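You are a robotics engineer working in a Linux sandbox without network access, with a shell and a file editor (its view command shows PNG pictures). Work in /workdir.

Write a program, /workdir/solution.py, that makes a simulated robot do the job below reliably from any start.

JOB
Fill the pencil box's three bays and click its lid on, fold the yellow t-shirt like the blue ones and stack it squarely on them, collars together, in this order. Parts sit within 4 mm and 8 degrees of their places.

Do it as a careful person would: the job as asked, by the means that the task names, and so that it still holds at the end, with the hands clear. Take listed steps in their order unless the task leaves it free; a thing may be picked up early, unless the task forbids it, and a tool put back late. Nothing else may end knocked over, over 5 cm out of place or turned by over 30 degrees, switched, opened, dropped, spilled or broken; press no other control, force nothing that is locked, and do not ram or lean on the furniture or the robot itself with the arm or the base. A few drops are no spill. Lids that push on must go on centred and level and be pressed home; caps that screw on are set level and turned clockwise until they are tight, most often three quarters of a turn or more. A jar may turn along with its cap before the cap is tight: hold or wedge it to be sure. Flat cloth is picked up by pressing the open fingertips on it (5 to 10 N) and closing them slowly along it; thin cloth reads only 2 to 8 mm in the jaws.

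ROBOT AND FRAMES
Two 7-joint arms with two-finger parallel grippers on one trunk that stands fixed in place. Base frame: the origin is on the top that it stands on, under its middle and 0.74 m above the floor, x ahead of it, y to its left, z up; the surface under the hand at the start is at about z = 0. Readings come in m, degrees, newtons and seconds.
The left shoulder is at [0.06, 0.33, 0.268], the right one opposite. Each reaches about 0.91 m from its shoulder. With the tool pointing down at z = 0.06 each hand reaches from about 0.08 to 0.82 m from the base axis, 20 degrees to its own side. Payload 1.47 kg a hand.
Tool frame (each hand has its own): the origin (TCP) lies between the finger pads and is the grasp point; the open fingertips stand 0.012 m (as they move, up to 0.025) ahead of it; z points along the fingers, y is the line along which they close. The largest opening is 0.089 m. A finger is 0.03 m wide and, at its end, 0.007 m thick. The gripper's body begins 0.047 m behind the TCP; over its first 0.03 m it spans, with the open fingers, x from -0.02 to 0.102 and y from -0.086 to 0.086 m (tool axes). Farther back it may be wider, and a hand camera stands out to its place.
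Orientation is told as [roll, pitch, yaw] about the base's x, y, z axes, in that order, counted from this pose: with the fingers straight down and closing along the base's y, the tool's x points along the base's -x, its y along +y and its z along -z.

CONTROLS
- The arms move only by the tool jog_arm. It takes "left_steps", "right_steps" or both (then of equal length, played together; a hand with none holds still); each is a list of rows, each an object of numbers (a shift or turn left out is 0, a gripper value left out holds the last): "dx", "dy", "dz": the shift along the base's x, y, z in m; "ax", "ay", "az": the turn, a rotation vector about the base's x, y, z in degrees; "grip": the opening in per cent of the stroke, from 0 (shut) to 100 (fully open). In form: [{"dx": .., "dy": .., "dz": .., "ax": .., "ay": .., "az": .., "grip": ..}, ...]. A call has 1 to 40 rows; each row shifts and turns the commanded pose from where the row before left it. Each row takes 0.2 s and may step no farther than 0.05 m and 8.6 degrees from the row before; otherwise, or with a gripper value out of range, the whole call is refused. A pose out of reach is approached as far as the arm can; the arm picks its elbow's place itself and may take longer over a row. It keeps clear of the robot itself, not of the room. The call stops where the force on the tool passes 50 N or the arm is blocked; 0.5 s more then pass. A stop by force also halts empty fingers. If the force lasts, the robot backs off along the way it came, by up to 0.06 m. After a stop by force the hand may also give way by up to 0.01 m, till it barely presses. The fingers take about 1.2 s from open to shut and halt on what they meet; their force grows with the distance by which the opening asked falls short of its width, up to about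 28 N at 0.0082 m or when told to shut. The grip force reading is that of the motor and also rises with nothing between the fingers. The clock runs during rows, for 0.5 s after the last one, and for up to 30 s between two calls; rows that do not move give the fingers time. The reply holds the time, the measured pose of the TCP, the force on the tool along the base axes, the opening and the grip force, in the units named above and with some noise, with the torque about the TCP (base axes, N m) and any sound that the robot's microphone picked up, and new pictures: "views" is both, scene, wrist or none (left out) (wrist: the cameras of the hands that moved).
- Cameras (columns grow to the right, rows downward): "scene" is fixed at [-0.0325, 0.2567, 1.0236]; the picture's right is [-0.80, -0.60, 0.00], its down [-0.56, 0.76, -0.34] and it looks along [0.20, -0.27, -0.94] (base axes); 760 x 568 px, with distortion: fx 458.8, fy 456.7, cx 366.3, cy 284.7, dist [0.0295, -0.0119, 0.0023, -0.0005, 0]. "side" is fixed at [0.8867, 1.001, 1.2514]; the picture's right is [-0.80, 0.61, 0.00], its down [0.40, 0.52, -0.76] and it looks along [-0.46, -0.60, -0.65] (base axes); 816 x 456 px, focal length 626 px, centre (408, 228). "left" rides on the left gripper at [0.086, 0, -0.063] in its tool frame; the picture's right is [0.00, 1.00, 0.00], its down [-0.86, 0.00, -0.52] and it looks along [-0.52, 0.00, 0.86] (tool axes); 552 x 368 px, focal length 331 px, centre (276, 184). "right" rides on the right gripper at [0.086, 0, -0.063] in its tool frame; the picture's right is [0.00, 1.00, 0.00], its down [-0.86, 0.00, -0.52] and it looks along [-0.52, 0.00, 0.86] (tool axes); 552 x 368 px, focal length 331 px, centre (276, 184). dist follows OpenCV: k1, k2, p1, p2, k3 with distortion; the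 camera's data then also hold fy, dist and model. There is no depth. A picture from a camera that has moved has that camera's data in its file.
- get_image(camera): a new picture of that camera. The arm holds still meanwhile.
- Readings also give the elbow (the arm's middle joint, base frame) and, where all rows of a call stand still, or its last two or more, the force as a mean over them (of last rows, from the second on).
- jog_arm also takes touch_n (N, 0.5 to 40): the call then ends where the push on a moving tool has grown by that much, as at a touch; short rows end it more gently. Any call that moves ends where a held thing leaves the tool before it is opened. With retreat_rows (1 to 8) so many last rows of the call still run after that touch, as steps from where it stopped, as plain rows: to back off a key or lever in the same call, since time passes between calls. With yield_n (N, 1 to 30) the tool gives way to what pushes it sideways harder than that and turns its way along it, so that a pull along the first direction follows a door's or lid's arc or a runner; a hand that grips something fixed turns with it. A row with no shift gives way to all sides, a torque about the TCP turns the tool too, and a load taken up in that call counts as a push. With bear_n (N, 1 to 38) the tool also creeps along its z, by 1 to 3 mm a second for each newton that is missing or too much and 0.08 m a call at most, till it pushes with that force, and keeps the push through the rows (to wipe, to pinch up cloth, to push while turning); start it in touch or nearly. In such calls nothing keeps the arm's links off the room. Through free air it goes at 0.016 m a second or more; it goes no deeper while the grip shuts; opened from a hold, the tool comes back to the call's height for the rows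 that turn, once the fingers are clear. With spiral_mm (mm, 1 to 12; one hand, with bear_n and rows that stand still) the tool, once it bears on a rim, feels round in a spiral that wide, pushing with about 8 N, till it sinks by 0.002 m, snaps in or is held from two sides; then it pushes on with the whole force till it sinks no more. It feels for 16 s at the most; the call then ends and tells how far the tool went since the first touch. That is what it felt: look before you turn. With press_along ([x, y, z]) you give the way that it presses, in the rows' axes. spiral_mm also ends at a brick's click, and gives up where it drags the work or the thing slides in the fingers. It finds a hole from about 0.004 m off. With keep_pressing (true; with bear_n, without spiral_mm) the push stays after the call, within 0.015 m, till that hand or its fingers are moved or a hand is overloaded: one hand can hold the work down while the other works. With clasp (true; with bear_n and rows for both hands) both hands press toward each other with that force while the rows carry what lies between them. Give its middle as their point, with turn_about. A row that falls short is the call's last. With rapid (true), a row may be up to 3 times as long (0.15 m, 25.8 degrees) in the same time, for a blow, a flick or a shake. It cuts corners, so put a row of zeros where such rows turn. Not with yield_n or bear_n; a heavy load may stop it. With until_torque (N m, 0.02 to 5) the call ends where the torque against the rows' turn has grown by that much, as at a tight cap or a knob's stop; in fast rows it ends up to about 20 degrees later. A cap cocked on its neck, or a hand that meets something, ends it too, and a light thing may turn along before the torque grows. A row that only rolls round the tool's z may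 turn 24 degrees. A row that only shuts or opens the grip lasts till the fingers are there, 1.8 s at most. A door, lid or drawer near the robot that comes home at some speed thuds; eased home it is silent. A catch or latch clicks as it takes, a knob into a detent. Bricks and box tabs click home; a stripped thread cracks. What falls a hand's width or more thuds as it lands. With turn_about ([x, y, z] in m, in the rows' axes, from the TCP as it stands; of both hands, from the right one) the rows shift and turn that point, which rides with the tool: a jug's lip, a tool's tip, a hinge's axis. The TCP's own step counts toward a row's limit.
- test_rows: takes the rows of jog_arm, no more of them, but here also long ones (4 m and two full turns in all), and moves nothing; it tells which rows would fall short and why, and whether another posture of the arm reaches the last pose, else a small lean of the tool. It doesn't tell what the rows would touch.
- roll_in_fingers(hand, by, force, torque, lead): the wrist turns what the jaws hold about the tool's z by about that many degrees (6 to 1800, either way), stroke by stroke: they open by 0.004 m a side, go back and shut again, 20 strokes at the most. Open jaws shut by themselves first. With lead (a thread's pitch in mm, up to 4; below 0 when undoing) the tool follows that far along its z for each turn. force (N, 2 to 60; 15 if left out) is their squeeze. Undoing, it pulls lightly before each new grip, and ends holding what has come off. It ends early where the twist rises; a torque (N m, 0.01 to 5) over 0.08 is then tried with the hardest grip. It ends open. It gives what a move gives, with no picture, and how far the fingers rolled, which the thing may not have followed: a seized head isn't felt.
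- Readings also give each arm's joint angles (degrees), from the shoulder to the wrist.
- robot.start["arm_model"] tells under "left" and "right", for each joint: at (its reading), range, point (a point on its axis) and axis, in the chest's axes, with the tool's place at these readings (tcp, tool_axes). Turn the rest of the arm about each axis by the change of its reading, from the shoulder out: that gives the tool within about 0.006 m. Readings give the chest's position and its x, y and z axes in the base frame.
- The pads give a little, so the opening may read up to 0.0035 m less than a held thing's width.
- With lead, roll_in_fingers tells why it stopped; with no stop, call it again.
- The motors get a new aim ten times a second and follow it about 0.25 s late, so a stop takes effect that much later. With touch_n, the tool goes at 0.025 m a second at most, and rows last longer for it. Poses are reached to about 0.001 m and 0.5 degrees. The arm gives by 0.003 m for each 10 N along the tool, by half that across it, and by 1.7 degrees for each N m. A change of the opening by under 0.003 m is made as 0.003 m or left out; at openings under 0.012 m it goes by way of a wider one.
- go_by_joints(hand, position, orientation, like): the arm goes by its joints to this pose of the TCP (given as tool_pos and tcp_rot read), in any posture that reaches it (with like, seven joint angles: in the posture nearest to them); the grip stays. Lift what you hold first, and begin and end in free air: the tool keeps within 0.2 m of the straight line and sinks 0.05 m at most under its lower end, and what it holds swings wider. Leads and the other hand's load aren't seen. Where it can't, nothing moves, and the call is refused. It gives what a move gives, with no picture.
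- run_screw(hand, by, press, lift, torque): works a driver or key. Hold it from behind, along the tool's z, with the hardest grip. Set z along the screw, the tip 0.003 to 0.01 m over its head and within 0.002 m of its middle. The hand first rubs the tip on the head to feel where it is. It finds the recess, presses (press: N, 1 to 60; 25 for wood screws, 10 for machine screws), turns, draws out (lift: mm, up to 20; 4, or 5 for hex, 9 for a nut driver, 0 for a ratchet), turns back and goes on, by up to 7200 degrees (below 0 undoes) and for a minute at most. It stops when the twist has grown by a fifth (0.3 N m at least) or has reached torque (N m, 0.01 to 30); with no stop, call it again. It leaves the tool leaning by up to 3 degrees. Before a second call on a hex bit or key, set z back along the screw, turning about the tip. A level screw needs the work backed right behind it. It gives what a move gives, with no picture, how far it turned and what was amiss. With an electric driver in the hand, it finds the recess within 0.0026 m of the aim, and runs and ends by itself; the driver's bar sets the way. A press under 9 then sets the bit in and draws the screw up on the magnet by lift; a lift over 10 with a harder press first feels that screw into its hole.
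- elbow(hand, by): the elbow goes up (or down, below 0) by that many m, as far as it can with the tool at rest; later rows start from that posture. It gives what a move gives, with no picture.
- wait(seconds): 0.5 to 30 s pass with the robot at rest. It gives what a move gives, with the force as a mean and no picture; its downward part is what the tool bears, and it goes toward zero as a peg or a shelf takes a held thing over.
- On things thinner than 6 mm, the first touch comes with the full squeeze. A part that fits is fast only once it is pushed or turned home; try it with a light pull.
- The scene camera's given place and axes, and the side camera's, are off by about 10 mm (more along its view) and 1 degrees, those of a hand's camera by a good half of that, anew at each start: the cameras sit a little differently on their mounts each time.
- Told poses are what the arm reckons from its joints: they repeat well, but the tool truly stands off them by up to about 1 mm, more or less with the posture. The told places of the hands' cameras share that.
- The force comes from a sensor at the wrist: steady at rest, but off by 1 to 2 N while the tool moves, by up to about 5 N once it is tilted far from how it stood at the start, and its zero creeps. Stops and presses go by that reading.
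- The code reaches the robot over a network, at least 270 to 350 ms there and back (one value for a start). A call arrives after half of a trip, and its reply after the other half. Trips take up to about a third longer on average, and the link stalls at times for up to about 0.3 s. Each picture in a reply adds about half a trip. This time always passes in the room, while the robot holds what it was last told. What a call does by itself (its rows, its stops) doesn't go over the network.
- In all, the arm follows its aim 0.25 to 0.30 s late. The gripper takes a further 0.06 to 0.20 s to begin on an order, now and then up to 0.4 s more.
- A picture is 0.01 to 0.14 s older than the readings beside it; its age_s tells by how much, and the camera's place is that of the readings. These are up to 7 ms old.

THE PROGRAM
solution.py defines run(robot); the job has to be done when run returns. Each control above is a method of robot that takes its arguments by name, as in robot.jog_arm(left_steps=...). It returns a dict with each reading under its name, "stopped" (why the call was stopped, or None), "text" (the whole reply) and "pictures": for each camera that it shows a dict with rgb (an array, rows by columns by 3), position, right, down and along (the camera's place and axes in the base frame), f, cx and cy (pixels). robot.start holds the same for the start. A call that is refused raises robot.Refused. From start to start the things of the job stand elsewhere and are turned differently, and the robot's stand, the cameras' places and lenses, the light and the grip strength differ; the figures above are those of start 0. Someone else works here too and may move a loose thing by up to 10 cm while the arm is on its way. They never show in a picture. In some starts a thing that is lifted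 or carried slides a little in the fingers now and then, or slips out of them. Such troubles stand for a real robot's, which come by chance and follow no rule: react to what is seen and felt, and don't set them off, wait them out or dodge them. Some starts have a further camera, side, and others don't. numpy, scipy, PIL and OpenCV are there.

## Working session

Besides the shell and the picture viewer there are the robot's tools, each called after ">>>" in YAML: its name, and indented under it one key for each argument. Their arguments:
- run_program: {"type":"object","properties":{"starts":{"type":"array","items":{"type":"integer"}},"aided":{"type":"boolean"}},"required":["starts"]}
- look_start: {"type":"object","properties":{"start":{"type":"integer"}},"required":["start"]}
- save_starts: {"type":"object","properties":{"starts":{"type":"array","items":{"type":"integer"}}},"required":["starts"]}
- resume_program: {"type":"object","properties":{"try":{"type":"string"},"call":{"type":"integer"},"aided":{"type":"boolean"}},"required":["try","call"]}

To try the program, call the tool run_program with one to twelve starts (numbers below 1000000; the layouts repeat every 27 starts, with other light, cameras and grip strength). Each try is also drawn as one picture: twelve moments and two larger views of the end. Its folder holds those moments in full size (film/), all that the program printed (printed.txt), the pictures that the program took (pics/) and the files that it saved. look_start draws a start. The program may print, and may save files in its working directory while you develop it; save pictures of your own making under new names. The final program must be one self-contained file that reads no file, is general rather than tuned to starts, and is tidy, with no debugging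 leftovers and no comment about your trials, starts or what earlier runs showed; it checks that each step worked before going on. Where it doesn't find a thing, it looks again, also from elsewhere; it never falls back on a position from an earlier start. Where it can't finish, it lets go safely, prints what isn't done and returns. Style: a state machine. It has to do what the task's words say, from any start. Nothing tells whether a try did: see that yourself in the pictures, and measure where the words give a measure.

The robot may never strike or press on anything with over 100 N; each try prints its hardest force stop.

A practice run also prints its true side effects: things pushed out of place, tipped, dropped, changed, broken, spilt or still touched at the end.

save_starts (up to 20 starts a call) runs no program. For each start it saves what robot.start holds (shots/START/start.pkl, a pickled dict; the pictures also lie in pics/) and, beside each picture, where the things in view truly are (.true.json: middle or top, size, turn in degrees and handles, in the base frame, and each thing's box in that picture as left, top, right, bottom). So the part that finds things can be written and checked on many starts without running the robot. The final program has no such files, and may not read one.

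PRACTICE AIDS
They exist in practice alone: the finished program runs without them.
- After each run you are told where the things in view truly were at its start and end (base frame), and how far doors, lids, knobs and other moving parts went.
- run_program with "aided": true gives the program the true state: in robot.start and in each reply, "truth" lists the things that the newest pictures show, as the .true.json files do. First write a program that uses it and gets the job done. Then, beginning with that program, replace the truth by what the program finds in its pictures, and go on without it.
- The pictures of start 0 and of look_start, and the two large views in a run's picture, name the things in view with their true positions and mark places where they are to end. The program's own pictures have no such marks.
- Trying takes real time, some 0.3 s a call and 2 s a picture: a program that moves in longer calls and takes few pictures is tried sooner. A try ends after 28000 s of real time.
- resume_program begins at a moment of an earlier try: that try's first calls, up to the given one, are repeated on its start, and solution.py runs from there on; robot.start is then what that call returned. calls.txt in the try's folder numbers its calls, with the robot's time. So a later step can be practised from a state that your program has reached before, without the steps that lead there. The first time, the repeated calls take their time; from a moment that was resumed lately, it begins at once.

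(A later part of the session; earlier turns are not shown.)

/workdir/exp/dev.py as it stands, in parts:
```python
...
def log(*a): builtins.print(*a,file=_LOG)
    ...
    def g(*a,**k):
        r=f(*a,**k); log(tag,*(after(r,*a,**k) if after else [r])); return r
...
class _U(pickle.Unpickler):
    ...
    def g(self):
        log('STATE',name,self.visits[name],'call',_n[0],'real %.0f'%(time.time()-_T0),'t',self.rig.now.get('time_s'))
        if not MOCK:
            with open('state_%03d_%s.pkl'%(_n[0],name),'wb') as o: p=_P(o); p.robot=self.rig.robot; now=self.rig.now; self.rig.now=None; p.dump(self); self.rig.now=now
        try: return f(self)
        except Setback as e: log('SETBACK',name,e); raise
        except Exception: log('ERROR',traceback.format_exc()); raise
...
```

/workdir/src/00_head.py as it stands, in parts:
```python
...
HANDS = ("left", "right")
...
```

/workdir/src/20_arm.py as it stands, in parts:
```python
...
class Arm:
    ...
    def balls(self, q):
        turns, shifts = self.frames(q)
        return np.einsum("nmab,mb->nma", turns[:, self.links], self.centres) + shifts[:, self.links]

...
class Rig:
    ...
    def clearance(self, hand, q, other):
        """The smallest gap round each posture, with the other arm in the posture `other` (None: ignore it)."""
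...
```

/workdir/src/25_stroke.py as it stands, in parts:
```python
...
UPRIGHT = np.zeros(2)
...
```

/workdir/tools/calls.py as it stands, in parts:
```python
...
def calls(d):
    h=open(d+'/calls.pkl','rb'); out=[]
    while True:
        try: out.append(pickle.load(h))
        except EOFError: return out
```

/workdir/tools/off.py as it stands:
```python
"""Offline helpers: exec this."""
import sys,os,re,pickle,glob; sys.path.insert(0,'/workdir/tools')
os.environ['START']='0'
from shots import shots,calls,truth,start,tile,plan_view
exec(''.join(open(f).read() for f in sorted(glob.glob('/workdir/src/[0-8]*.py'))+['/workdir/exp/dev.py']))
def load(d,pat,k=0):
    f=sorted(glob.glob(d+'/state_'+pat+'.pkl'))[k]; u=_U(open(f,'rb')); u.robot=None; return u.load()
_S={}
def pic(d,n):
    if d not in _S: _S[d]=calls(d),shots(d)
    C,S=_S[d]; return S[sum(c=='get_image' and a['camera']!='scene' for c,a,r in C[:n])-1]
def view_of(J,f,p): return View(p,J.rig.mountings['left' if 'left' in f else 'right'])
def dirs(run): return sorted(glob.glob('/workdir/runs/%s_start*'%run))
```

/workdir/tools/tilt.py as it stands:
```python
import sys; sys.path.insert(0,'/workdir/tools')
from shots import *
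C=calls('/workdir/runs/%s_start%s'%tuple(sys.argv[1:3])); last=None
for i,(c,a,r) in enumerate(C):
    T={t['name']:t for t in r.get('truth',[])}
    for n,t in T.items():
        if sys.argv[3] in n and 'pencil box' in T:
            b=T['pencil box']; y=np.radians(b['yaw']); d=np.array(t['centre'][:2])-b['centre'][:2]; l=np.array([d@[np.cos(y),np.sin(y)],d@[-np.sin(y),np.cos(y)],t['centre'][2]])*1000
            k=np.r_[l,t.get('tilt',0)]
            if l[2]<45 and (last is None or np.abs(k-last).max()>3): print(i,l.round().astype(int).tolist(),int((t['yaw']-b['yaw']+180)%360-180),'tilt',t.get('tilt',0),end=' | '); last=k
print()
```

>>> run_program:
  starts: [5,17,2,3,7,9,14,16,39,40,53,25]
  aided: true

```text
start 5: the program ran to its end; ended at 382 s after 208 calls; force stops 0; side effects: none; picture: runs/031_start5/film.png
truly, at the start (base frame, m): pencil box middle [0.331, 0.006, 0.007], turned 127.0 degrees; flat highlighter middle [0.281, -0.071, 0.014], turned 130.0 degrees; small glue stick middle [0.265, -0.13, 0.016], turned 130.0 degrees; school eraser middle [0.477, -0.009, 0.008], turned 132.0 degrees; pencil box lid middle [0.197, -0.142, 0.019], turned 130.0 degrees; yellow t-shirt middle [-0.071, 0.142, 0.032], its own corners (two of the hem, then the upper outer ends) [[-0.004, 0.185, 0.001], [-0.063, 0.143, 0.001], [-0.162, 0.204, 0.001], [0.015, 0.102, 0.001]], the middle of its top edge [-0.155, 0.121, 0.005], 20% lying open; school things board middle [0.235, -0.109, 0.006], turned 130.0 degrees
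truly, at the end (base frame, m): pencil box middle [0.339, 0.011, 0.007], turned 127.0 degrees; flat highlighter middle [0.328, 0.004, 0.012], turned 127.0 degrees; small glue stick middle [0.363, -0.001, 0.014], turned 127.0 degrees; school eraser middle [0.324, 0.051, 0.012], turned 127.0 degrees; pencil box lid middle [0.339, 0.011, 0.017], turned 127.0 degrees; yellow t-shirt middle [-0.071, 0.142, 0.032], its own corners (two of the hem, then the upper outer ends) [[-0.004, 0.185, 0.001], [-0.063, 0.143, 0.001], [-0.162, 0.204, 0.001], [0.015, 0.102, 0.001]], the middle of its top edge [-0.155, 0.121, 0.005], 20% lying open; school things board middle [0.236, -0.109, 0.006], turned 130.0 degrees
truly, parts that move: pedal bin lid turns from 0 (shut) to 94 (open) degrees: -0 at the start, -0 to -0 on the way, -0 at the end
pencil box done

start 17: the program ran to its end; ended at 1303 s after 768 calls; force stops 0; side effects: none; picture: runs/031_start17/film.png
truly, at the start (base frame, m): pencil box middle [0.198, 0.426, 0.007], turned -118.0 degrees; flat highlighter middle [0.316, 0.381, 0.014], turned -135.0 degrees; small glue stick middle [0.376, 0.37, 0.016], turned -135.0 degrees; school eraser middle [0.256, 0.218, 0.008], turned 39.0 degrees; pencil box lid middle [0.393, 0.303, 0.019], turned -135.0 degrees; yellow t-shirt middle [0.131, 0.034, 0.032], its own corners (two of the hem, then the upper outer ends) [[0.067, 0.081, 0.001], [0.128, 0.041, 0.001], [0.105, -0.073, 0.001], [0.138, 0.128, 0.001]], the middle of its top edge [0.18, -0.037, 0.005], 20% lying open; school things board middle [0.358, 0.339, 0.006], turned -135.0 degrees
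truly, at the end (base frame, m): pencil box middle [0.197, 0.429, 0.007], turned -117.0 degrees; flat highlighter middle [0.209, 0.424, 0.012], turned -117.0 degrees; small glue stick middle [0.199, 0.456, 0.014], turned 63.0 degrees; school eraser middle [0.169, 0.398, 0.012], turned 63.0 degrees; pencil box lid middle [0.394, 0.301, 0.019], turned -136.0 degrees; yellow t-shirt middle [0.131, 0.034, 0.032], its own corners (two of the hem, then the upper outer ends) [[0.067, 0.081, 0.001], [0.128, 0.041, 0.001], [0.105, -0.073, 0.001], [0.138, 0.128, 0.001]], the middle of its top edge [0.18, -0.037, 0.005], 20% lying open; school things board middle [0.359, 0.338, 0.006], turned -136.0 degrees
truly, parts that move: pedal bin lid turns from 0 (shut) to 94 (open) degrees: -0 at the start, -0 to -0 on the way, -0 at the end
Not done: fill the pencil box; click its lid on; fold the yellow t-shirt; stack it squarely on the blue ones (overview: something is in the way of the fingers at the glue stick).

start 2: the program ran to its end; ended at 516 s after 302 calls; force stops 0; side effects: none; picture: runs/031_start2/film.png
truly, at the start (base frame, m): pencil box middle [0.315, 0.091, 0.007], turned 128.0 degrees; flat highlighter middle [0.246, -0.029, 0.014], turned 133.0 degrees; small glue stick middle [0.234, -0.088, 0.016], turned 133.0 degrees; school eraser middle [0.186, 0.107, 0.008], turned -40.0 degrees; pencil box lid middle [0.166, -0.104, 0.019], turned 133.0 degrees; yellow t-shirt middle [-0.058, 0.177, 0.032], its own corners (two of the hem, then the upper outer ends) [[-0.001, 0.233, 0.001], [-0.05, 0.179, 0.001], [-0.16, 0.218, 0.001], [0.034, 0.156, 0.001]], the middle of its top edge [-0.136, 0.139, 0.005], 21% lying open; school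 things board middle [0.203, -0.07, 0.006], turned 133.0 degrees
truly, at the end (base frame, m): pencil box middle [0.318, 0.093, 0.007], turned 129.0 degrees; flat highlighter middle [0.308, 0.086, 0.012], turned 129.0 degrees; small glue stick middle [0.344, 0.082, 0.014], turned 129.0 degrees; school eraser middle [0.302, 0.132, 0.012], turned -51.0 degrees; pencil box lid middle [0.318, 0.093, 0.017], turned 129.0 degrees; yellow t-shirt middle [-0.058, 0.177, 0.032], its own corners (two of the hem, then the upper outer ends) [[-0.001, 0.233, 0.001], [-0.05, 0.179, 0.001], [-0.16, 0.218, 0.001], [0.034, 0.156, 0.001]], the middle of its top edge [-0.136, 0.139, 0.005], 21% lying open; school things board middle [0.206, -0.067, 0.006], turned 133.0 degrees
pencil box done

start 3: the program ran to its end; ended at 1047 s after 590 calls; force stops 0; side effects: none; picture: runs/031_start3/film.png
truly, at the start (base frame, m): pencil box middle [0.405, 0.004, 0.007], turned 144.0 degrees; flat highlighter middle [0.315, -0.085, 0.014], turned 138.0 degrees; small glue stick middle [0.307, -0.146, 0.016], turned 138.0 degrees; school eraser middle [0.216, -0.301, 0.008], turned -61.0 degrees; pencil box lid middle [0.241, -0.167, 0.019], turned 138.0 degrees; yellow t-shirt middle [0.05, 0.131, 0.032], its own corners (two of the hem, then the upper outer ends) [[0.11, 0.182, 0.001], [0.057, 0.132, 0.001], [-0.049, 0.18, 0.001], [0.14, 0.102, 0.001]], the middle of its top edge [-0.031, 0.099, 0.005], 21% lying open; school things board middle [0.274, -0.13, 0.006], turned 138.0 degrees
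truly, at the end (base frame, m): pencil box middle [0.407, -0.001, 0.007], turned 146.0 degrees; flat highlighter middle [0.399, -0.011, 0.012], turned 146.0 degrees; small glue stick middle [0.434, -0.004, 0.014], turned 146.0 degrees; school eraser middle [0.379, 0.031, 0.012], turned 146.0 degrees; pencil box lid middle [0.407, -0.001, 0.017], turned 146.0 degrees; yellow t-shirt middle [0.05, 0.131, 0.032], its own corners (two of the hem, then the upper outer ends) [[0.11, 0.182, 0.001], [0.057, 0.132, 0.001], [-0.049, 0.18, 0.001], [0.14, 0.102, 0.001]], the middle of its top edge [-0.031, 0.099, 0.005], 21% lying open; school things board middle [0.271, -0.129, 0.006], turned 137.0 degrees
truly, parts that move: pedal bin lid turns from 0 (shut) to 94 (open) degrees: -0 at the start, -0 to -0 on the way, -0 at the end
pencil box done

start 7: the program ran to its end; ended at 945 s after 532 calls; force stops 0; side effects: none; picture: runs/031_start7/film.png
truly, at the start (base frame, m): pencil box middle [0.327, 0.03, 0.007], turned 148.0 degrees; flat highlighter middle [0.247, -0.021, 0.014], turned 131.0 degrees; small glue stick middle [0.232, -0.08, 0.016], turned 131.0 degrees; school eraser middle [0.138, -0.196, 0.008], turned -161.0 degrees; pencil box lid middle [0.164, -0.093, 0.019], turned 131.0 degrees; yellow t-shirt middle [-0.112, 0.158, 0.032], its own corners (two of the hem, then the upper outer ends) [[-0.043, 0.198, 0.001], [-0.104, 0.158, 0.001], [-0.2, 0.225, 0.001], [-0.029, 0.114, 0.001]], the middle of its top edge [-0.197, 0.142, 0.005], 20% lying open; school things board middle [0.202, -0.06, 0.006], turned 131.0 degrees
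truly, at the end (base frame, m): pencil box middle [0.332, 0.027, 0.007], turned 147.0 degrees; flat highlighter middle [0.325, 0.017, 0.012], turned 147.0 degrees; small glue stick middle [0.359, 0.024, 0.014], turned 147.0 degrees; school eraser middle [0.304, 0.058, 0.012], turned -33.0 degrees; pencil box lid middle [0.332, 0.027, 0.017], turned 147.0 degrees; yellow t-shirt middle [-0.112, 0.158, 0.032], its own corners (two of the hem, then the upper outer ends) [[-0.043, 0.198, 0.001], [-0.104, 0.158, 0.001], [-0.2, 0.225, 0.001], [-0.029, 0.114, 0.001]], the middle of its top edge [-0.197, 0.142, 0.005], 20% lying open; school things board middle [0.201, -0.06, 0.006], turned 131.0 degrees
truly, parts that move: pedal bin lid turns from 0 (shut) to 94 (open) degrees: -0 at the start, -0 to -0 on the way, -0 at the end
pencil box done

start 9: the program ran to its end; ended at 433 s after 255 calls; force stops 0; side effects: none; picture: runs/031_start9/film.png
truly, at the start (base frame, m): pencil box middle [0.4, 0.012, 0.007], turned 142.0 degrees; flat highlighter middle [0.315, -0.095, 0.014], turned 135.0 degrees; small glue stick middle [0.304, -0.155, 0.016], turned 135.0 degrees; school eraser middle [0.208, -0.041, 0.008], turned -135.0 degrees; pencil box lid middle [0.237, -0.173, 0.019], turned 135.0 degrees; yellow t-shirt middle [0.045, 0.159, 0.032], its own corners (two of the hem, then the upper outer ends) [[0.101, 0.215, 0.001], [0.052, 0.161, 0.001], [-0.057, 0.201, 0.001], [0.137, 0.138, 0.001]], the middle of its top edge [-0.033, 0.121, 0.005], 21% lying open; school things board middle [0.272, -0.138, 0.006], turned 135.0 degrees
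truly, at the end (base frame, m): pencil box middle [0.406, 0.009, 0.007], turned 142.0 degrees; flat highlighter middle [0.399, -0.001, 0.012], turned 142.0 degrees; small glue stick middle [0.434, 0.004, 0.014], turned 141.0 degrees; school eraser middle [0.383, 0.044, 0.012], turned -38.0 degrees; pencil box lid middle [0.406, 0.009, 0.017], turned 142.0 degrees; yellow t-shirt middle [0.045, 0.159, 0.032], its own corners (two of the hem, then the upper outer ends) [[0.101, 0.215, 0.001], [0.052, 0.161, 0.001], [-0.057, 0.201, 0.001], [0.137, 0.138, 0.001]], the middle of its top edge [-0.033, 0.121, 0.005], 21% lying open; school things board middle [0.272, -0.138, 0.006], turned 135.0 degrees
truly, parts that move: pedal bin lid turns from 0 (shut) to 94 (open) degrees: -0 at the start, -0 to -0 on the way, -0 at the end
pencil box done

start 14: the program ran to its end; ended at 457 s after 267 calls; force stops 0; side effects: none; picture: runs/031_start14/film.png
truly, at the start (base frame, m): pencil box middle [0.404, -0.022, 0.007], turned 136.0 degrees; flat highlighter middle [0.315, -0.095, 0.014], turned 135.0 degrees; small glue stick middle [0.304, -0.155, 0.016], turned 135.0 degrees; school eraser middle [0.234, 0.008, 0.008], turned 60.0 degrees; pencil box lid middle [0.237, -0.173, 0.019], turned 135.0 degrees; yellow t-shirt middle [0.047, 0.146, 0.032], its own corners (two of the hem, then the upper outer ends) [[0.108, 0.197, 0.001], [0.055, 0.148, 0.001], [-0.052, 0.196, 0.001], [0.137, 0.118, 0.001]], the middle of its top edge [-0.034, 0.114, 0.005], 20% lying open; school things board middle [0.272, -0.138, 0.006], turned 135.0 degrees
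truly, at the end (base frame, m): pencil box middle [0.411, -0.019, 0.007], turned 135.0 degrees; flat highlighter middle [0.402, -0.028, 0.012], turned 135.0 degrees; small glue stick middle [0.437, -0.027, 0.014], turned 135.0 degrees; school eraser middle [0.391, 0.018, 0.012], turned 135.0 degrees; pencil box lid middle [0.411, -0.019, 0.017], turned 135.0 degrees; yellow t-shirt middle [0.047, 0.146, 0.032], its own corners (two of the hem, then the upper outer ends) [[0.108, 0.197, 0.001], [0.055, 0.148, 0.001], [-0.052, 0.196, 0.001], [0.137, 0.118, 0.001]], the middle of its top edge [-0.034, 0.114, 0.005], 20% lying open; school things board middle [0.273, -0.138, 0.006], turned 135.0 degrees
truly, parts that move: pedal bin lid turns from 0 (shut) to 94 (open) degrees: -0 at the start, -0 to -0 on the way, -0 at the end
pencil box done

start 16: the program ran to its end; ended at 1234 s after 760 calls; force stops 0; side effects: none; picture: runs/031_start16/film.png
truly, at the start (base frame, m): pencil box middle [0.386, -0.061, 0.007], turned 135.0 degrees; flat highlighter middle [0.315, -0.095, 0.014], turned 135.0 degrees; small glue stick middle [0.304, -0.155, 0.016], turned 135.0 degrees; school eraser middle [0.207, -0.001, 0.008], turned 76.0 degrees; pencil box lid middle [0.237, -0.173, 0.019], turned 135.0 degrees; yellow t-shirt middle [0.043, 0.162, 0.032], its own corners (two of the hem, then the upper outer ends) [[0.096, 0.221, 0.001], [0.05, 0.165, 0.001], [-0.062, 0.198, 0.001], [0.136, 0.146, 0.001]], the middle of its top edge [-0.034, 0.12, 0.005], 21% lying open; school things board middle [0.272, -0.138, 0.006], turned 135.0 degrees
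truly, at the end (base frame, m): pencil box middle [0.37, -0.094, 0.007], turned 143.0 degrees; flat highlighter middle [0.363, -0.105, 0.016], turned 143.0 degrees; small glue stick middle [0.397, -0.1, 0.014], turned 143.0 degrees; school eraser middle [0.345, -0.061, 0.012], turned 143.0 degrees; pencil box lid middle [0.222, -0.2, 0.019], turned 138.0 degrees; yellow t-shirt middle [0.043, 0.162, 0.032], its own corners (two of the hem, then the upper outer ends) [[0.096, 0.221, 0.001], [0.05, 0.165, 0.001], [-0.062, 0.198, 0.001], [0.136, 0.146, 0.001]], the middle of its top edge [-0.034, 0.12, 0.005], 21% lying open; school things board middle [0.255, -0.163, 0.006], turned 138.0 degrees
Not done: fill the pencil box; click its lid on; fold the yellow t-shirt; stack it squarely on the blue ones (overview: the highlighter is not properly in the fingers).

start 39: the program ran to its end; ended at 505 s after 293 calls; force stops 0; side effects: none; picture: runs/031_start39/film.png
truly, at the start (base frame, m): pencil box middle [0.257, 0.474, 0.007], turned -124.0 degrees; flat highlighter middle [0.314, 0.384, 0.014], turned -140.0 degrees; small glue stick middle [0.373, 0.369, 0.016], turned -140.0 degrees; school eraser middle [0.117, 0.459, 0.008], turned -4.0 degrees; pencil box lid middle [0.385, 0.3, 0.019], turned -140.0 degrees; yellow t-shirt middle [0.143, 0.033, 0.032], its own corners (two of the hem, then the upper outer ends) [[0.103, 0.102, 0.001], [0.143, 0.041, 0.001], [0.079, -0.056, 0.001], [0.186, 0.118, 0.001]], the middle of its top edge [0.162, -0.052, 0.005], 20% lying open
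truly, at the end (base frame, m): pencil box middle [0.261, 0.477, 0.007], turned -124.0 degrees; flat highlighter middle [0.27, 0.47, 0.012], turned -124.0 degrees; small glue stick middle [0.264, 0.503, 0.014], turned -124.0 degrees; school eraser middle [0.229, 0.45, 0.012], turned 56.0 degrees; pencil box lid middle [0.261, 0.477, 0.017], turned -124.0 degrees; yellow t-shirt middle [0.143, 0.033, 0.032], its own corners (two of the hem, then the upper outer ends) [[0.103, 0.102, 0.001], [0.143, 0.041, 0.001], [0.079, -0.056, 0.001], [0.186, 0.118, 0.001]], the middle of its top edge [0.162, -0.052, 0.005], 20% lying open; school things board middle [0.355, 0.34, 0.006], turned -138.0 degrees
truly, parts that move: pedal bin lid turns from 0 (shut) to 94 (open) degrees: -0 at the start, -0 to -0 on the way, -0 at the end
pencil box done

start 40: the program ran to its end; ended at 629 s after 352 calls; force stops 0; side effects: none; picture: runs/031_start40/film.png
truly, at the start (base frame, m): pencil box middle [0.199, 0.456, 0.007], turned -115.0 degrees; flat highlighter middle [0.308, 0.385, 0.014], turned -135.0 degrees; small glue stick middle [0.368, 0.375, 0.016], turned -135.0 degrees; school eraser middle [0.346, 0.17, 0.008], turned -163.0 degrees; pencil box lid middle [0.385, 0.308, 0.019], turned -135.0 degrees; yellow t-shirt middle [0.135, 0.065, 0.032], its own corners (two of the hem, then the upper outer ends) [[0.088, 0.13, 0.001], [0.134, 0.073, 0.001], [0.078, -0.029, 0.001], [0.17, 0.153, 0.001]], the middle of its top edge [0.161, -0.018, 0.005], 21% lying open; school things board middle [0.35, 0.343, 0.006], turned -135.0 degrees
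truly, at the end (base frame, m): pencil box middle [0.197, 0.459, 0.007], turned -115.0 degrees; flat highlighter middle [0.208, 0.454, 0.012], turned -115.0 degrees; small glue stick middle [0.196, 0.486, 0.014], turned -115.0 degrees; school eraser middle [0.169, 0.427, 0.012], turned -115.0 degrees; pencil box lid middle [0.197, 0.459, 0.017], turned 65.0 degrees; yellow t-shirt middle [0.135, 0.065, 0.032], its own corners (two of the hem, then the upper outer ends) [[0.088, 0.13, 0.001], [0.134, 0.073, 0.001], [0.078, -0.029, 0.001], [0.17, 0.153, 0.001]], the middle of its top edge [0.161, -0.018, 0.005], 21% lying open; school things board middle [0.35, 0.344, 0.006], turned -135.0 degrees
truly, parts that move: pedal bin lid turns from 0 (shut) to 94 (open) degrees: -0 at the start, -0 to -0 on the way, -0 at the end
pencil box done

start 53: the program ran to its end; ended at 1128 s after 666 calls; force stops 0; side effects: none; picture: runs/031_start53/film.png
truly, at the start (base frame, m): pencil box middle [0.293, 0.501, 0.007], turned -150.0 degrees; flat highlighter middle [0.204, 0.523, 0.008], turned 40.0 degrees; small glue stick middle [0.438, 0.446, 0.016], turned -135.0 degrees; school eraser middle [0.6, 0.401, 0.008], turned 77.0 degrees; pencil box lid middle [0.456, 0.378, 0.019], turned -135.0 degrees; yellow t-shirt middle [0.208, 0.117, 0.032], its own corners (two of the hem, then the upper outer ends) [[0.156, 0.177, 0.001], [0.207, 0.125, 0.001], [0.159, 0.018, 0.001], [0.236, 0.207, 0.001]], the middle of its top edge [0.24, 0.036, 0.005], 20% lying open; school things board middle [0.421, 0.414, 0.006], turned -135.0 degrees
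truly, at the end (base frame, m): pencil box middle [0.284, 0.529, 0.007], turned -154.0 degrees; flat highlighter middle [0.29, 0.516, 0.014], turned 26.0 degrees; small glue stick middle [0.299, 0.55, 0.014], turned -154.0 degrees; school eraser middle [0.242, 0.521, 0.012], turned 28.0 degrees; pencil box lid middle [0.459, 0.379, 0.019], turned -136.0 degrees; yellow t-shirt middle [0.208, 0.117, 0.032], its own corners (two of the hem, then the upper outer ends) [[0.156, 0.177, 0.001], [0.207, 0.125, 0.001], [0.159, 0.018, 0.001], [0.236, 0.207, 0.001]], the middle of its top edge [0.24, 0.036, 0.005], 20% lying open; school things board middle [0.424, 0.415, 0.006], turned -136.0 degrees
truly, parts that move: pedal bin lid turns from 0 (shut) to 94 (open) degrees: -0 at the start, -0 to -0 on the way, -0 at the end
Not done: fill the pencil box; click its lid on; fold the yellow t-shirt; stack it squarely on the blue ones (overview: no hand can take the highlighter).

start 25: the program ran to its end; ended at 416 s after 242 calls; force stops 0; side effects: none; picture: runs/031_start25/film.png
truly, at the start (base frame, m): pencil box middle [0.284, 0.067, 0.007], turned 144.0 degrees; flat highlighter middle [0.246, -0.023, 0.014], turned 136.0 degrees; small glue stick middle [0.237, -0.083, 0.016], turned 136.0 degrees; school eraser middle [0.183, 0.143, 0.008], turned -16.0 degrees; pencil box lid middle [0.17, -0.102, 0.019], turned 136.0 degrees; yellow t-shirt middle [-0.087, 0.151, 0.032], its own corners (two of the hem, then the upper outer ends) [[-0.026, 0.202, 0.001], [-0.079, 0.152, 0.001], [-0.185, 0.201, 0.001], [0.003, 0.122, 0.001]], the middle of its top edge [-0.168, 0.119, 0.005], 21% lying open; school things board middle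 [0.204, -0.066, 0.006], turned 136.0 degrees
truly, at the end (base frame, m): pencil box middle [0.288, 0.065, 0.007], turned 144.0 degrees; flat highlighter middle [0.281, 0.055, 0.012], turned 144.0 degrees; small glue stick middle [0.315, 0.061, 0.014], turned 144.0 degrees; school eraser middle [0.263, 0.099, 0.012], turned -36.0 degrees; pencil box lid middle [0.288, 0.065, 0.017], turned 144.0 degrees; yellow t-shirt middle [-0.087, 0.151, 0.032], its own corners (two of the hem, then the upper outer ends) [[-0.026, 0.202, 0.001], [-0.079, 0.152, 0.001], [-0.185, 0.201, 0.001], [0.003, 0.122, 0.001]], the middle of its top edge [-0.168, 0.119, 0.005], 21% lying open; school things board middle [0.203, -0.065, 0.006], turned 136.0 degrees
truly, parts that move: pedal bin lid turns from 0 (shut) to 94 (open) degrees: -0 at the start, -0 to -0 on the way, -0 at the end
pencil box done
```

```bash
cd /workdir; cat > tools/pe.sh <<'EOF'
r=$1; shift; for s in "$@"; do echo "== $s"; grep -E "^(SETBACK|ERROR|DROP|ASIDE|PULL|UPRIGHT|TOP|MISPLACED|LIDTOP)" runs/${r}_start$s/log.txt | sed -e 's/UPRIGHT/U/; s/SETBACK/SB/; s/highlighter/hl/; s/glue stick/gl/; s/eraser/er/; s/True/T/; s/False/F/; s/(0.000, 0.000, 0.0)//; s/something is in the way of the fingers at the/blocked/; s/is not properly in the fingers/nothold/; s/dropped for practice//; s/lean 0//' | tr '\n' ';' | cut -c1-${W:-1000}; echo; done
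EOF
chmod +x tools/pe.sh; tools/pe.sh 031 5 17 16 53 3 7; for s in 5 17 16 53 3 7; do python3 tools/tilt.py 031 $s highl | cut -c1-700; done;  python3 tools/tilt.py 031 17 glue
```

```text
== 5
U hl T;TOP 0.0214;ASIDE hl  ;U er T;TOP 0.0193;U gl T;TOP 0.0223;U hl T;TOP 0.0193;MISPLACED set();U lid T;LIDTOP 0.0292;

== 17
U hl T;TOP 0.0207;ASIDE hl  ;U er T;TOP 0.0198;U gl T;TOP 0.0221;U hl T;TOP 0.0192;MISPLACED set();U lid T;SB cover a pose was out of reach;MISPLACED {'gl'};U gl T;U gl T;TOP 0.0132;SB fill blocked gl;U gl T;U gl T;TOP 0.0221;SB fill blocked gl;U gl T;TOP 0.0222;SB fill blocked gl;U gl T;SB fill the pencil box is no longer where it was;U gl T;SB fill no hand can take the gl;U gl T;U gl T;TOP 0.0134;SB fill blocked gl;U gl T;SB fill the pencil box is no longer where it was;U gl T;U gl T;TOP 0.0221;SB fill blocked gl;U gl T;U gl T;TOP 0.0196;SB fill blocked gl;U gl T;TOP 0.0221;SB fill blocked gl;U gl T;SB fill no hand can take the gl;U gl T;U gl T;TOP 0.0131;SB fill blocked gl;U gl T;SB fill stopped in row 3 (left hand): the arm was blocked (arm near the robot's body); the commanded pose is now the measured one;U gl T;TOP 0.0221;SB fill blocked gl;U gl T;U gl T;TOP 0.0195;SB fill blocked gl;SB fill no hand can take the gl;U gl T;U gl T;TOP 0.0132;SB fill blocked gl;U gl T;TOP 0.0222;SB 

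== 16
U er T;TOP 0.0194;U gl T;DROP gl 3 7;SB fill ;U gl T;U gl T;TOP 0.0217;SB fill blocked gl;U gl T;TOP 0.0192;ASIDE gl (0.000, 0.000, 90.0) ;U gl T;TOP 0.0228;U hl T;DROP hl 3 4;SB fill ;U hl F;U hl T;TOP 0.0283;SB fill blocked hl;U hl T;TOP 0.0280;SB fill the hl nothold;U hl F;U hl T;TOP 0.0282;SB fill blocked hl;U hl T;TOP 0.0280;SB fill the hl nothold;U hl F;U hl T;TOP 0.0283;SB fill blocked hl;U hl T;TOP 0.0285;SB fill blocked hl;U hl T;TOP 0.0286;SB fill the hl nothold;SB fill no hand can take the hl;U hl F;U hl T;TOP 0.0286;SB fill blocked hl;U hl T;TOP 0.0284;SB fill the hl nothold;U hl T;TOP 0.0282;SB fill blocked hl;SB fill no hand can take the hl;U hl F;U hl T;TOP 0.0282;SB fill blocked hl;U hl T;TOP 0.0282;SB fill the hl nothold;U hl F;U hl T;TOP 0.0283;SB fill blocked hl;U hl T;TOP 0.0286;SB fill blocked hl;U hl T;TOP 0.0283;SB fill the hl nothold;U hl F;U hl T;TOP 0.0283;SB fill blocked hl;U hl T;TOP 0.0281;SB fill the hl nothold;

== 53
U er T;DROP er 12 18;SB fill ;U er F;U er T;TOP 0.0184;ASIDE er (0.000, 0.012, 90.0) ;U er F;U er T;TOP 0.0191;ASIDE er  ;U er T;TOP 0.0192;U gl T;TOP 0.0225;U hl T;DROP hl 4 5;SB fill ;U hl F;U hl T;TOP 0.0335;SB fill the hl nothold;U hl F;U hl T;TOP 0.0331;SB fill the hl nothold;U hl F;U hl T;TOP 0.0329;SB fill the hl nothold;U hl T;TOP 0.0266;SB fill blocked hl;U hl T;TOP 0.0226;SB fill blocked hl;SB fill no hand can take the hl;U hl F;U hl T;TOP 0.0228;SB fill blocked hl;U hl T;TOP 0.0230;SB fill blocked hl;U hl T;TOP 0.0229;SB fill blocked hl;SB fill no hand can take the hl;U hl F;U hl T;TOP 0.0230;SB fill blocked hl;U hl T;TOP 0.0229;SB fill blocked hl;U hl T;TOP 0.0228;SB fill blocked hl;SB fill no hand can take the hl;U hl F;U hl T;TOP 0.0229;SB fill blocked hl;U hl T;TOP 0.0229;SB fill blocked hl;U hl T;TOP 0.0232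;SB fill blocked hl;SB fill no hand can take the hl;

== 3
U er T;DROP er 4 19;SB fill ;U er F;U er T;TOP 0.0192;SB fill blocked er;U er T;TOP 0.0192;SB fill blocked er;U er T;TOP 0.0193;ASIDE er (0.000, 0.000, 90.0) ;U er F;U er T;TOP 0.0191;ASIDE er  ;U er T;TOP 0.0189;U gl T;TOP 0.0221;U hl T;DROP hl 1 6;SB fill ;U hl F;U hl T;TOP 0.0159;ASIDE hl (0.044, 0.000, 0.0) ;U hl F;U hl T;TOP 0.0152;ASIDE hl  ;U hl F;U hl T;TOP 0.0152;ASIDE hl  ;U hl F;U hl T;TOP 0.0152;ASIDE hl  ;U hl F;U hl T;TOP 0.0153;ASIDE hl  ;U hl F;TOP 0.0193;MISPLACED set();U lid T;LIDTOP 0.0299;

== 7
U er T;SB fill the er did not go into its place;U er T;TOP 0.0196;U gl T;TOP 0.0221;U hl T;SB fill blocked hl;U hl T;DROP hl 4 5;SB fill ;U hl F;U hl T;TOP 0.0184;SB fill blocked hl;U hl T;TOP 0.0183;SB fill blocked hl;U hl T;TOP 0.0192;SB fill blocked hl;PULL hl;U hl F;U hl T;TOP 0.0191;ASIDE hl (-0.044, 0.000, 0.0) ;U hl F;U hl T;TOP 0.0185;ASIDE hl  ;U hl T;TOP 0.0190;MISPLACED set();U lid T;DROP lid 5 10;SB cover ;MISPLACED set();U lid T;LIDTOP 0.0297;

0 [-31, 86, 14] 3 tilt 0 | 57 [112, 14, 15] -83 tilt 38 | 58 [103, 12, 8] -83 tilt 0 | 145 [-2, 10, 38] 0 tilt 0 | 148 [-2, 11, 21] 0 tilt 0 | 149 [-2, 11, 38] 0 tilt 0 | 153 [-2, 11, 20] 0 tilt 1 | 154 [-1, 12, 37] 0 tilt 1 | 158 [-1, 10, 22] 0 tilt 0 | 159 [-1, 10, 38] 0 tilt 0 | 163 [1, 13, 13] 0 tilt 0 | 
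0 [-16, 125, 14] -17 tilt 0 | 59 [-113, 35, 15] 73 tilt 38 | 60 [-105, 33, 8] 73 tilt 0 | 158 [-2, 12, 36] 0 tilt 1 | 161 [-3, 13, 21] 0 tilt 1 | 162 [-3, 13, 37] 0 tilt 0 | 166 [-2, 14, 21] 0 tilt 0 | 167 [-3, 14, 37] 0 tilt 0 | 171 [-3, 11, 21] 0 tilt 0 | 172 [-2, 12, 37] 0 tilt 0 | 176 [-1, 12, 13] 0 tilt 1 | 
0 [26, 74, 14] 0 tilt 0 | 140 [32, 78, 14] 0 tilt 0 | 199 [0, 13, 16] 0 tilt 44 | 267 [0, 13, 16] 0 tilt 39 | 431 [0, 15, 20] 0 tilt 12 | 432 [0, 12, 16] 0 tilt 40 | 504 [0, 12, 17] 0 tilt 36 | 505 [0, 12, 16] 0 tilt 40 | 688 [-1, 13, 16] 0 tilt 44 | 755 [0, 12, 16] 0 tilt 39 | 
0 [66, -64, 8] -170 tilt 0 | 235 [3, 9, 21] 179 tilt 50 | 268 [3, 9, 21] 177 tilt 45 | 275 [2, 11, 20] 179 tilt 41 | 277 [1, 11, 21] 178 tilt 34 | 320 [1, 11, 20] 178 tilt 40 | 322 [1, 10, 20] 177 tilt 33 | 364 [-1, 10, 15] -180 tilt 59 | 365 [0, 11, 15] -180 tilt 65 | 383 [-1, 14, 14] -180 tilt 90 | 
0 [20, 125, 14] -6 tilt 0 | 255 [24, 127, 14] -7 tilt 0 | 275 [13, 48, 8] 7 tilt 180 | 314 [15, 45, 44] 4 tilt 180 | 316 [-121, 25, 9] 80 tilt 179 | 358 [-106, 44, 13] 80 tilt 142 | 359 [-103, 44, 10] 80 tilt 165 | 360 [-102, 44, 8] 80 tilt 180 | 399 [-105, 44, 14] 80 tilt 142 | 431 [-99, 42, 8] 80 tilt 180 | 441 [-105, 44, 14] 79 tilt 142 | 473 [-100, 43, 8] 79 tilt 180 | 483 [-106, 44, 13] 80 tilt 142 | 484 [-104, 43, 10] 80 tilt 166 | 485 [-104, 43, 8] 80 tilt 180 | 518 [0, 12, 37] 1 tilt 180 | 521 [-1, 12, 22] 1 tilt 180 | 522 [0, 13, 36] 1 tilt 180 | 526 [0, 13, 22] 0 tilt 179 | 527 [0, 13, 37] 0 tilt 179 | 528 [1, 10, 37] 0 tilt 180 | 531 [-1, 10, 22] -1 tilt 180 | 532 [0, 12, 37] -1 t
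0 [41, 86, 14] -17 tilt 0 | 213 [44, 84, 14] -18 tilt 0 | 227 [64, 94, 14] -6 tilt 0 | 254 [9, 44, 10] -5 tilt 90 | 346 [1, 47, 10] -5 tilt 90 | 385 [27, -86, 10] -12 tilt 90 | 427 [60, -78, 13] -12 tilt 52 | 428 [61, -75, 11] -12 tilt 59 | 429 [58, -86, 8] -12 tilt 0 | 456 [0, 11, 37] 0 tilt 0 | 459 [-1, 12, 15] 0 tilt 1 | 
0 [-34, 183, 16] -17 tilt 11 | 113 [-28, -11, 39] -180 tilt 11 | 116 [-28, -11, 23] -180 tilt 11 | 117 [-28, -11, 39] -180 tilt 11 | 121 [-27, -10, 23] -180 tilt 11 | 122 [-28, -11, 39] -180 tilt 11 | 126 [-28, -14, 23] -180 tilt 11 | 127 [-28, -13, 39] -180 tilt 11 | 130 [-24, -12, 17] -180 tilt 11 | 166 [-25, -12, 14] -180 tilt 7 | 176 [-25, -13, 14] -180 tilt 11 | 
```

```bash
cd /workdir && cat > /tmp/a4.py <<'EOF'
exec(open('/workdir/tools/off.py').read())
J=load('/workdir/runs/031_start17','*_cover'); rig=J.rig
def selfgap(arm,q):
    b=arm.balls(q); inner=np.where(arm.links<=1)[0]; outer=np.where(arm.links>3)[0]
    d=np.linalg.norm(b[:,inner,None]-b[:,None,outer],axis=-1)-arm.radii[inner,None]-arm.radii[None,outer]
    k=d.reshape(len(q),-1).argmin(1); return d.min((1,2)),inner[k//len(outer)],outer[k%len(outer)]
print(np.degrees(rig.arms['left'].high))
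ok=[];bad=[]
for run in ('021','022','023','024','028','029','030','031'):
  for d in dirs(run):
    try: C=calls(d); rig=load(d,'*_overview').rig
    except Exception: continue
    for i,(c,a,r) in enumerate(C):
        for h in HANDS:
            if (a.get('hand')==h or h+'_steps' in a) and h+'_joint angles' in r:
                q=np.radians(r[h+'_joint angles'])[None]; g=selfgap(rig.arms[h],q)
                t=r.get('text','')
                if "robot's body" in t: print(d[-12:],i,h,np.degrees(q[0]).round(),'self',g,'clear %.3f'%rig.clearance(h,q,None)[0],r[h+'_tool_pos'])
                else: ok.append((g[0][0],np.degrees(q[0,3])))
ok=np.array(ok); print(np.percentile(ok[:,0],[0,0.1,0.5,1,2,5,10]),np.percentile(ok[:,1],[90,95,98,99,99.9,100]))
EOF
python3 /tmp/a4.py
```

```text
[175. 118. 175. 181. 175. 178. 175.]
/028_start33 115 right [-12.  19. 169. 126.  17. 162. 154.] self (array([0.037]), array([8]), array([32])) clear 0.062 [-0.008, -0.3367, 0.4638]
s/028_start5 107 right [-56.   4. 152. 161. -55. 125. 116.] self (array([0.018]), array([6]), array([29])) clear 0.054 [0.2539, -0.2342, 0.2911]
/029_start17 194 left [-118.   52.  112.  166.  121.  -58.  -58.] self (array([0.007]), array([7]), array([22])) clear 0.043 [0.213, 0.4201, 0.0715]
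s/030_start5 163 left [ -0. -18.  67. 166. 175.  14. 122.] self (array([-0.]), array([7]), array([21])) clear 0.030 [0.2445, 0.0948, 0.0391]
/031_start17 209 left [-122.   45.  114.  164.  126.  -53.  -67.] self (array([0.008]), array([7]), array([22])) clear 0.041 [0.2103, 0.4206, 0.0727]
/031_start17 564 left [-74.   2.  72. 160.  76. -30.  57.] self (array([0.042]), array([7]), array([20])) clear 0.086 [0.3932, 0.525, 0.108]
[-0.016 -0.009  0.003  0.007  0.016  0.037  0.063] [162.8   166.5   169.946 171.7   176.112 177.8  ]
```

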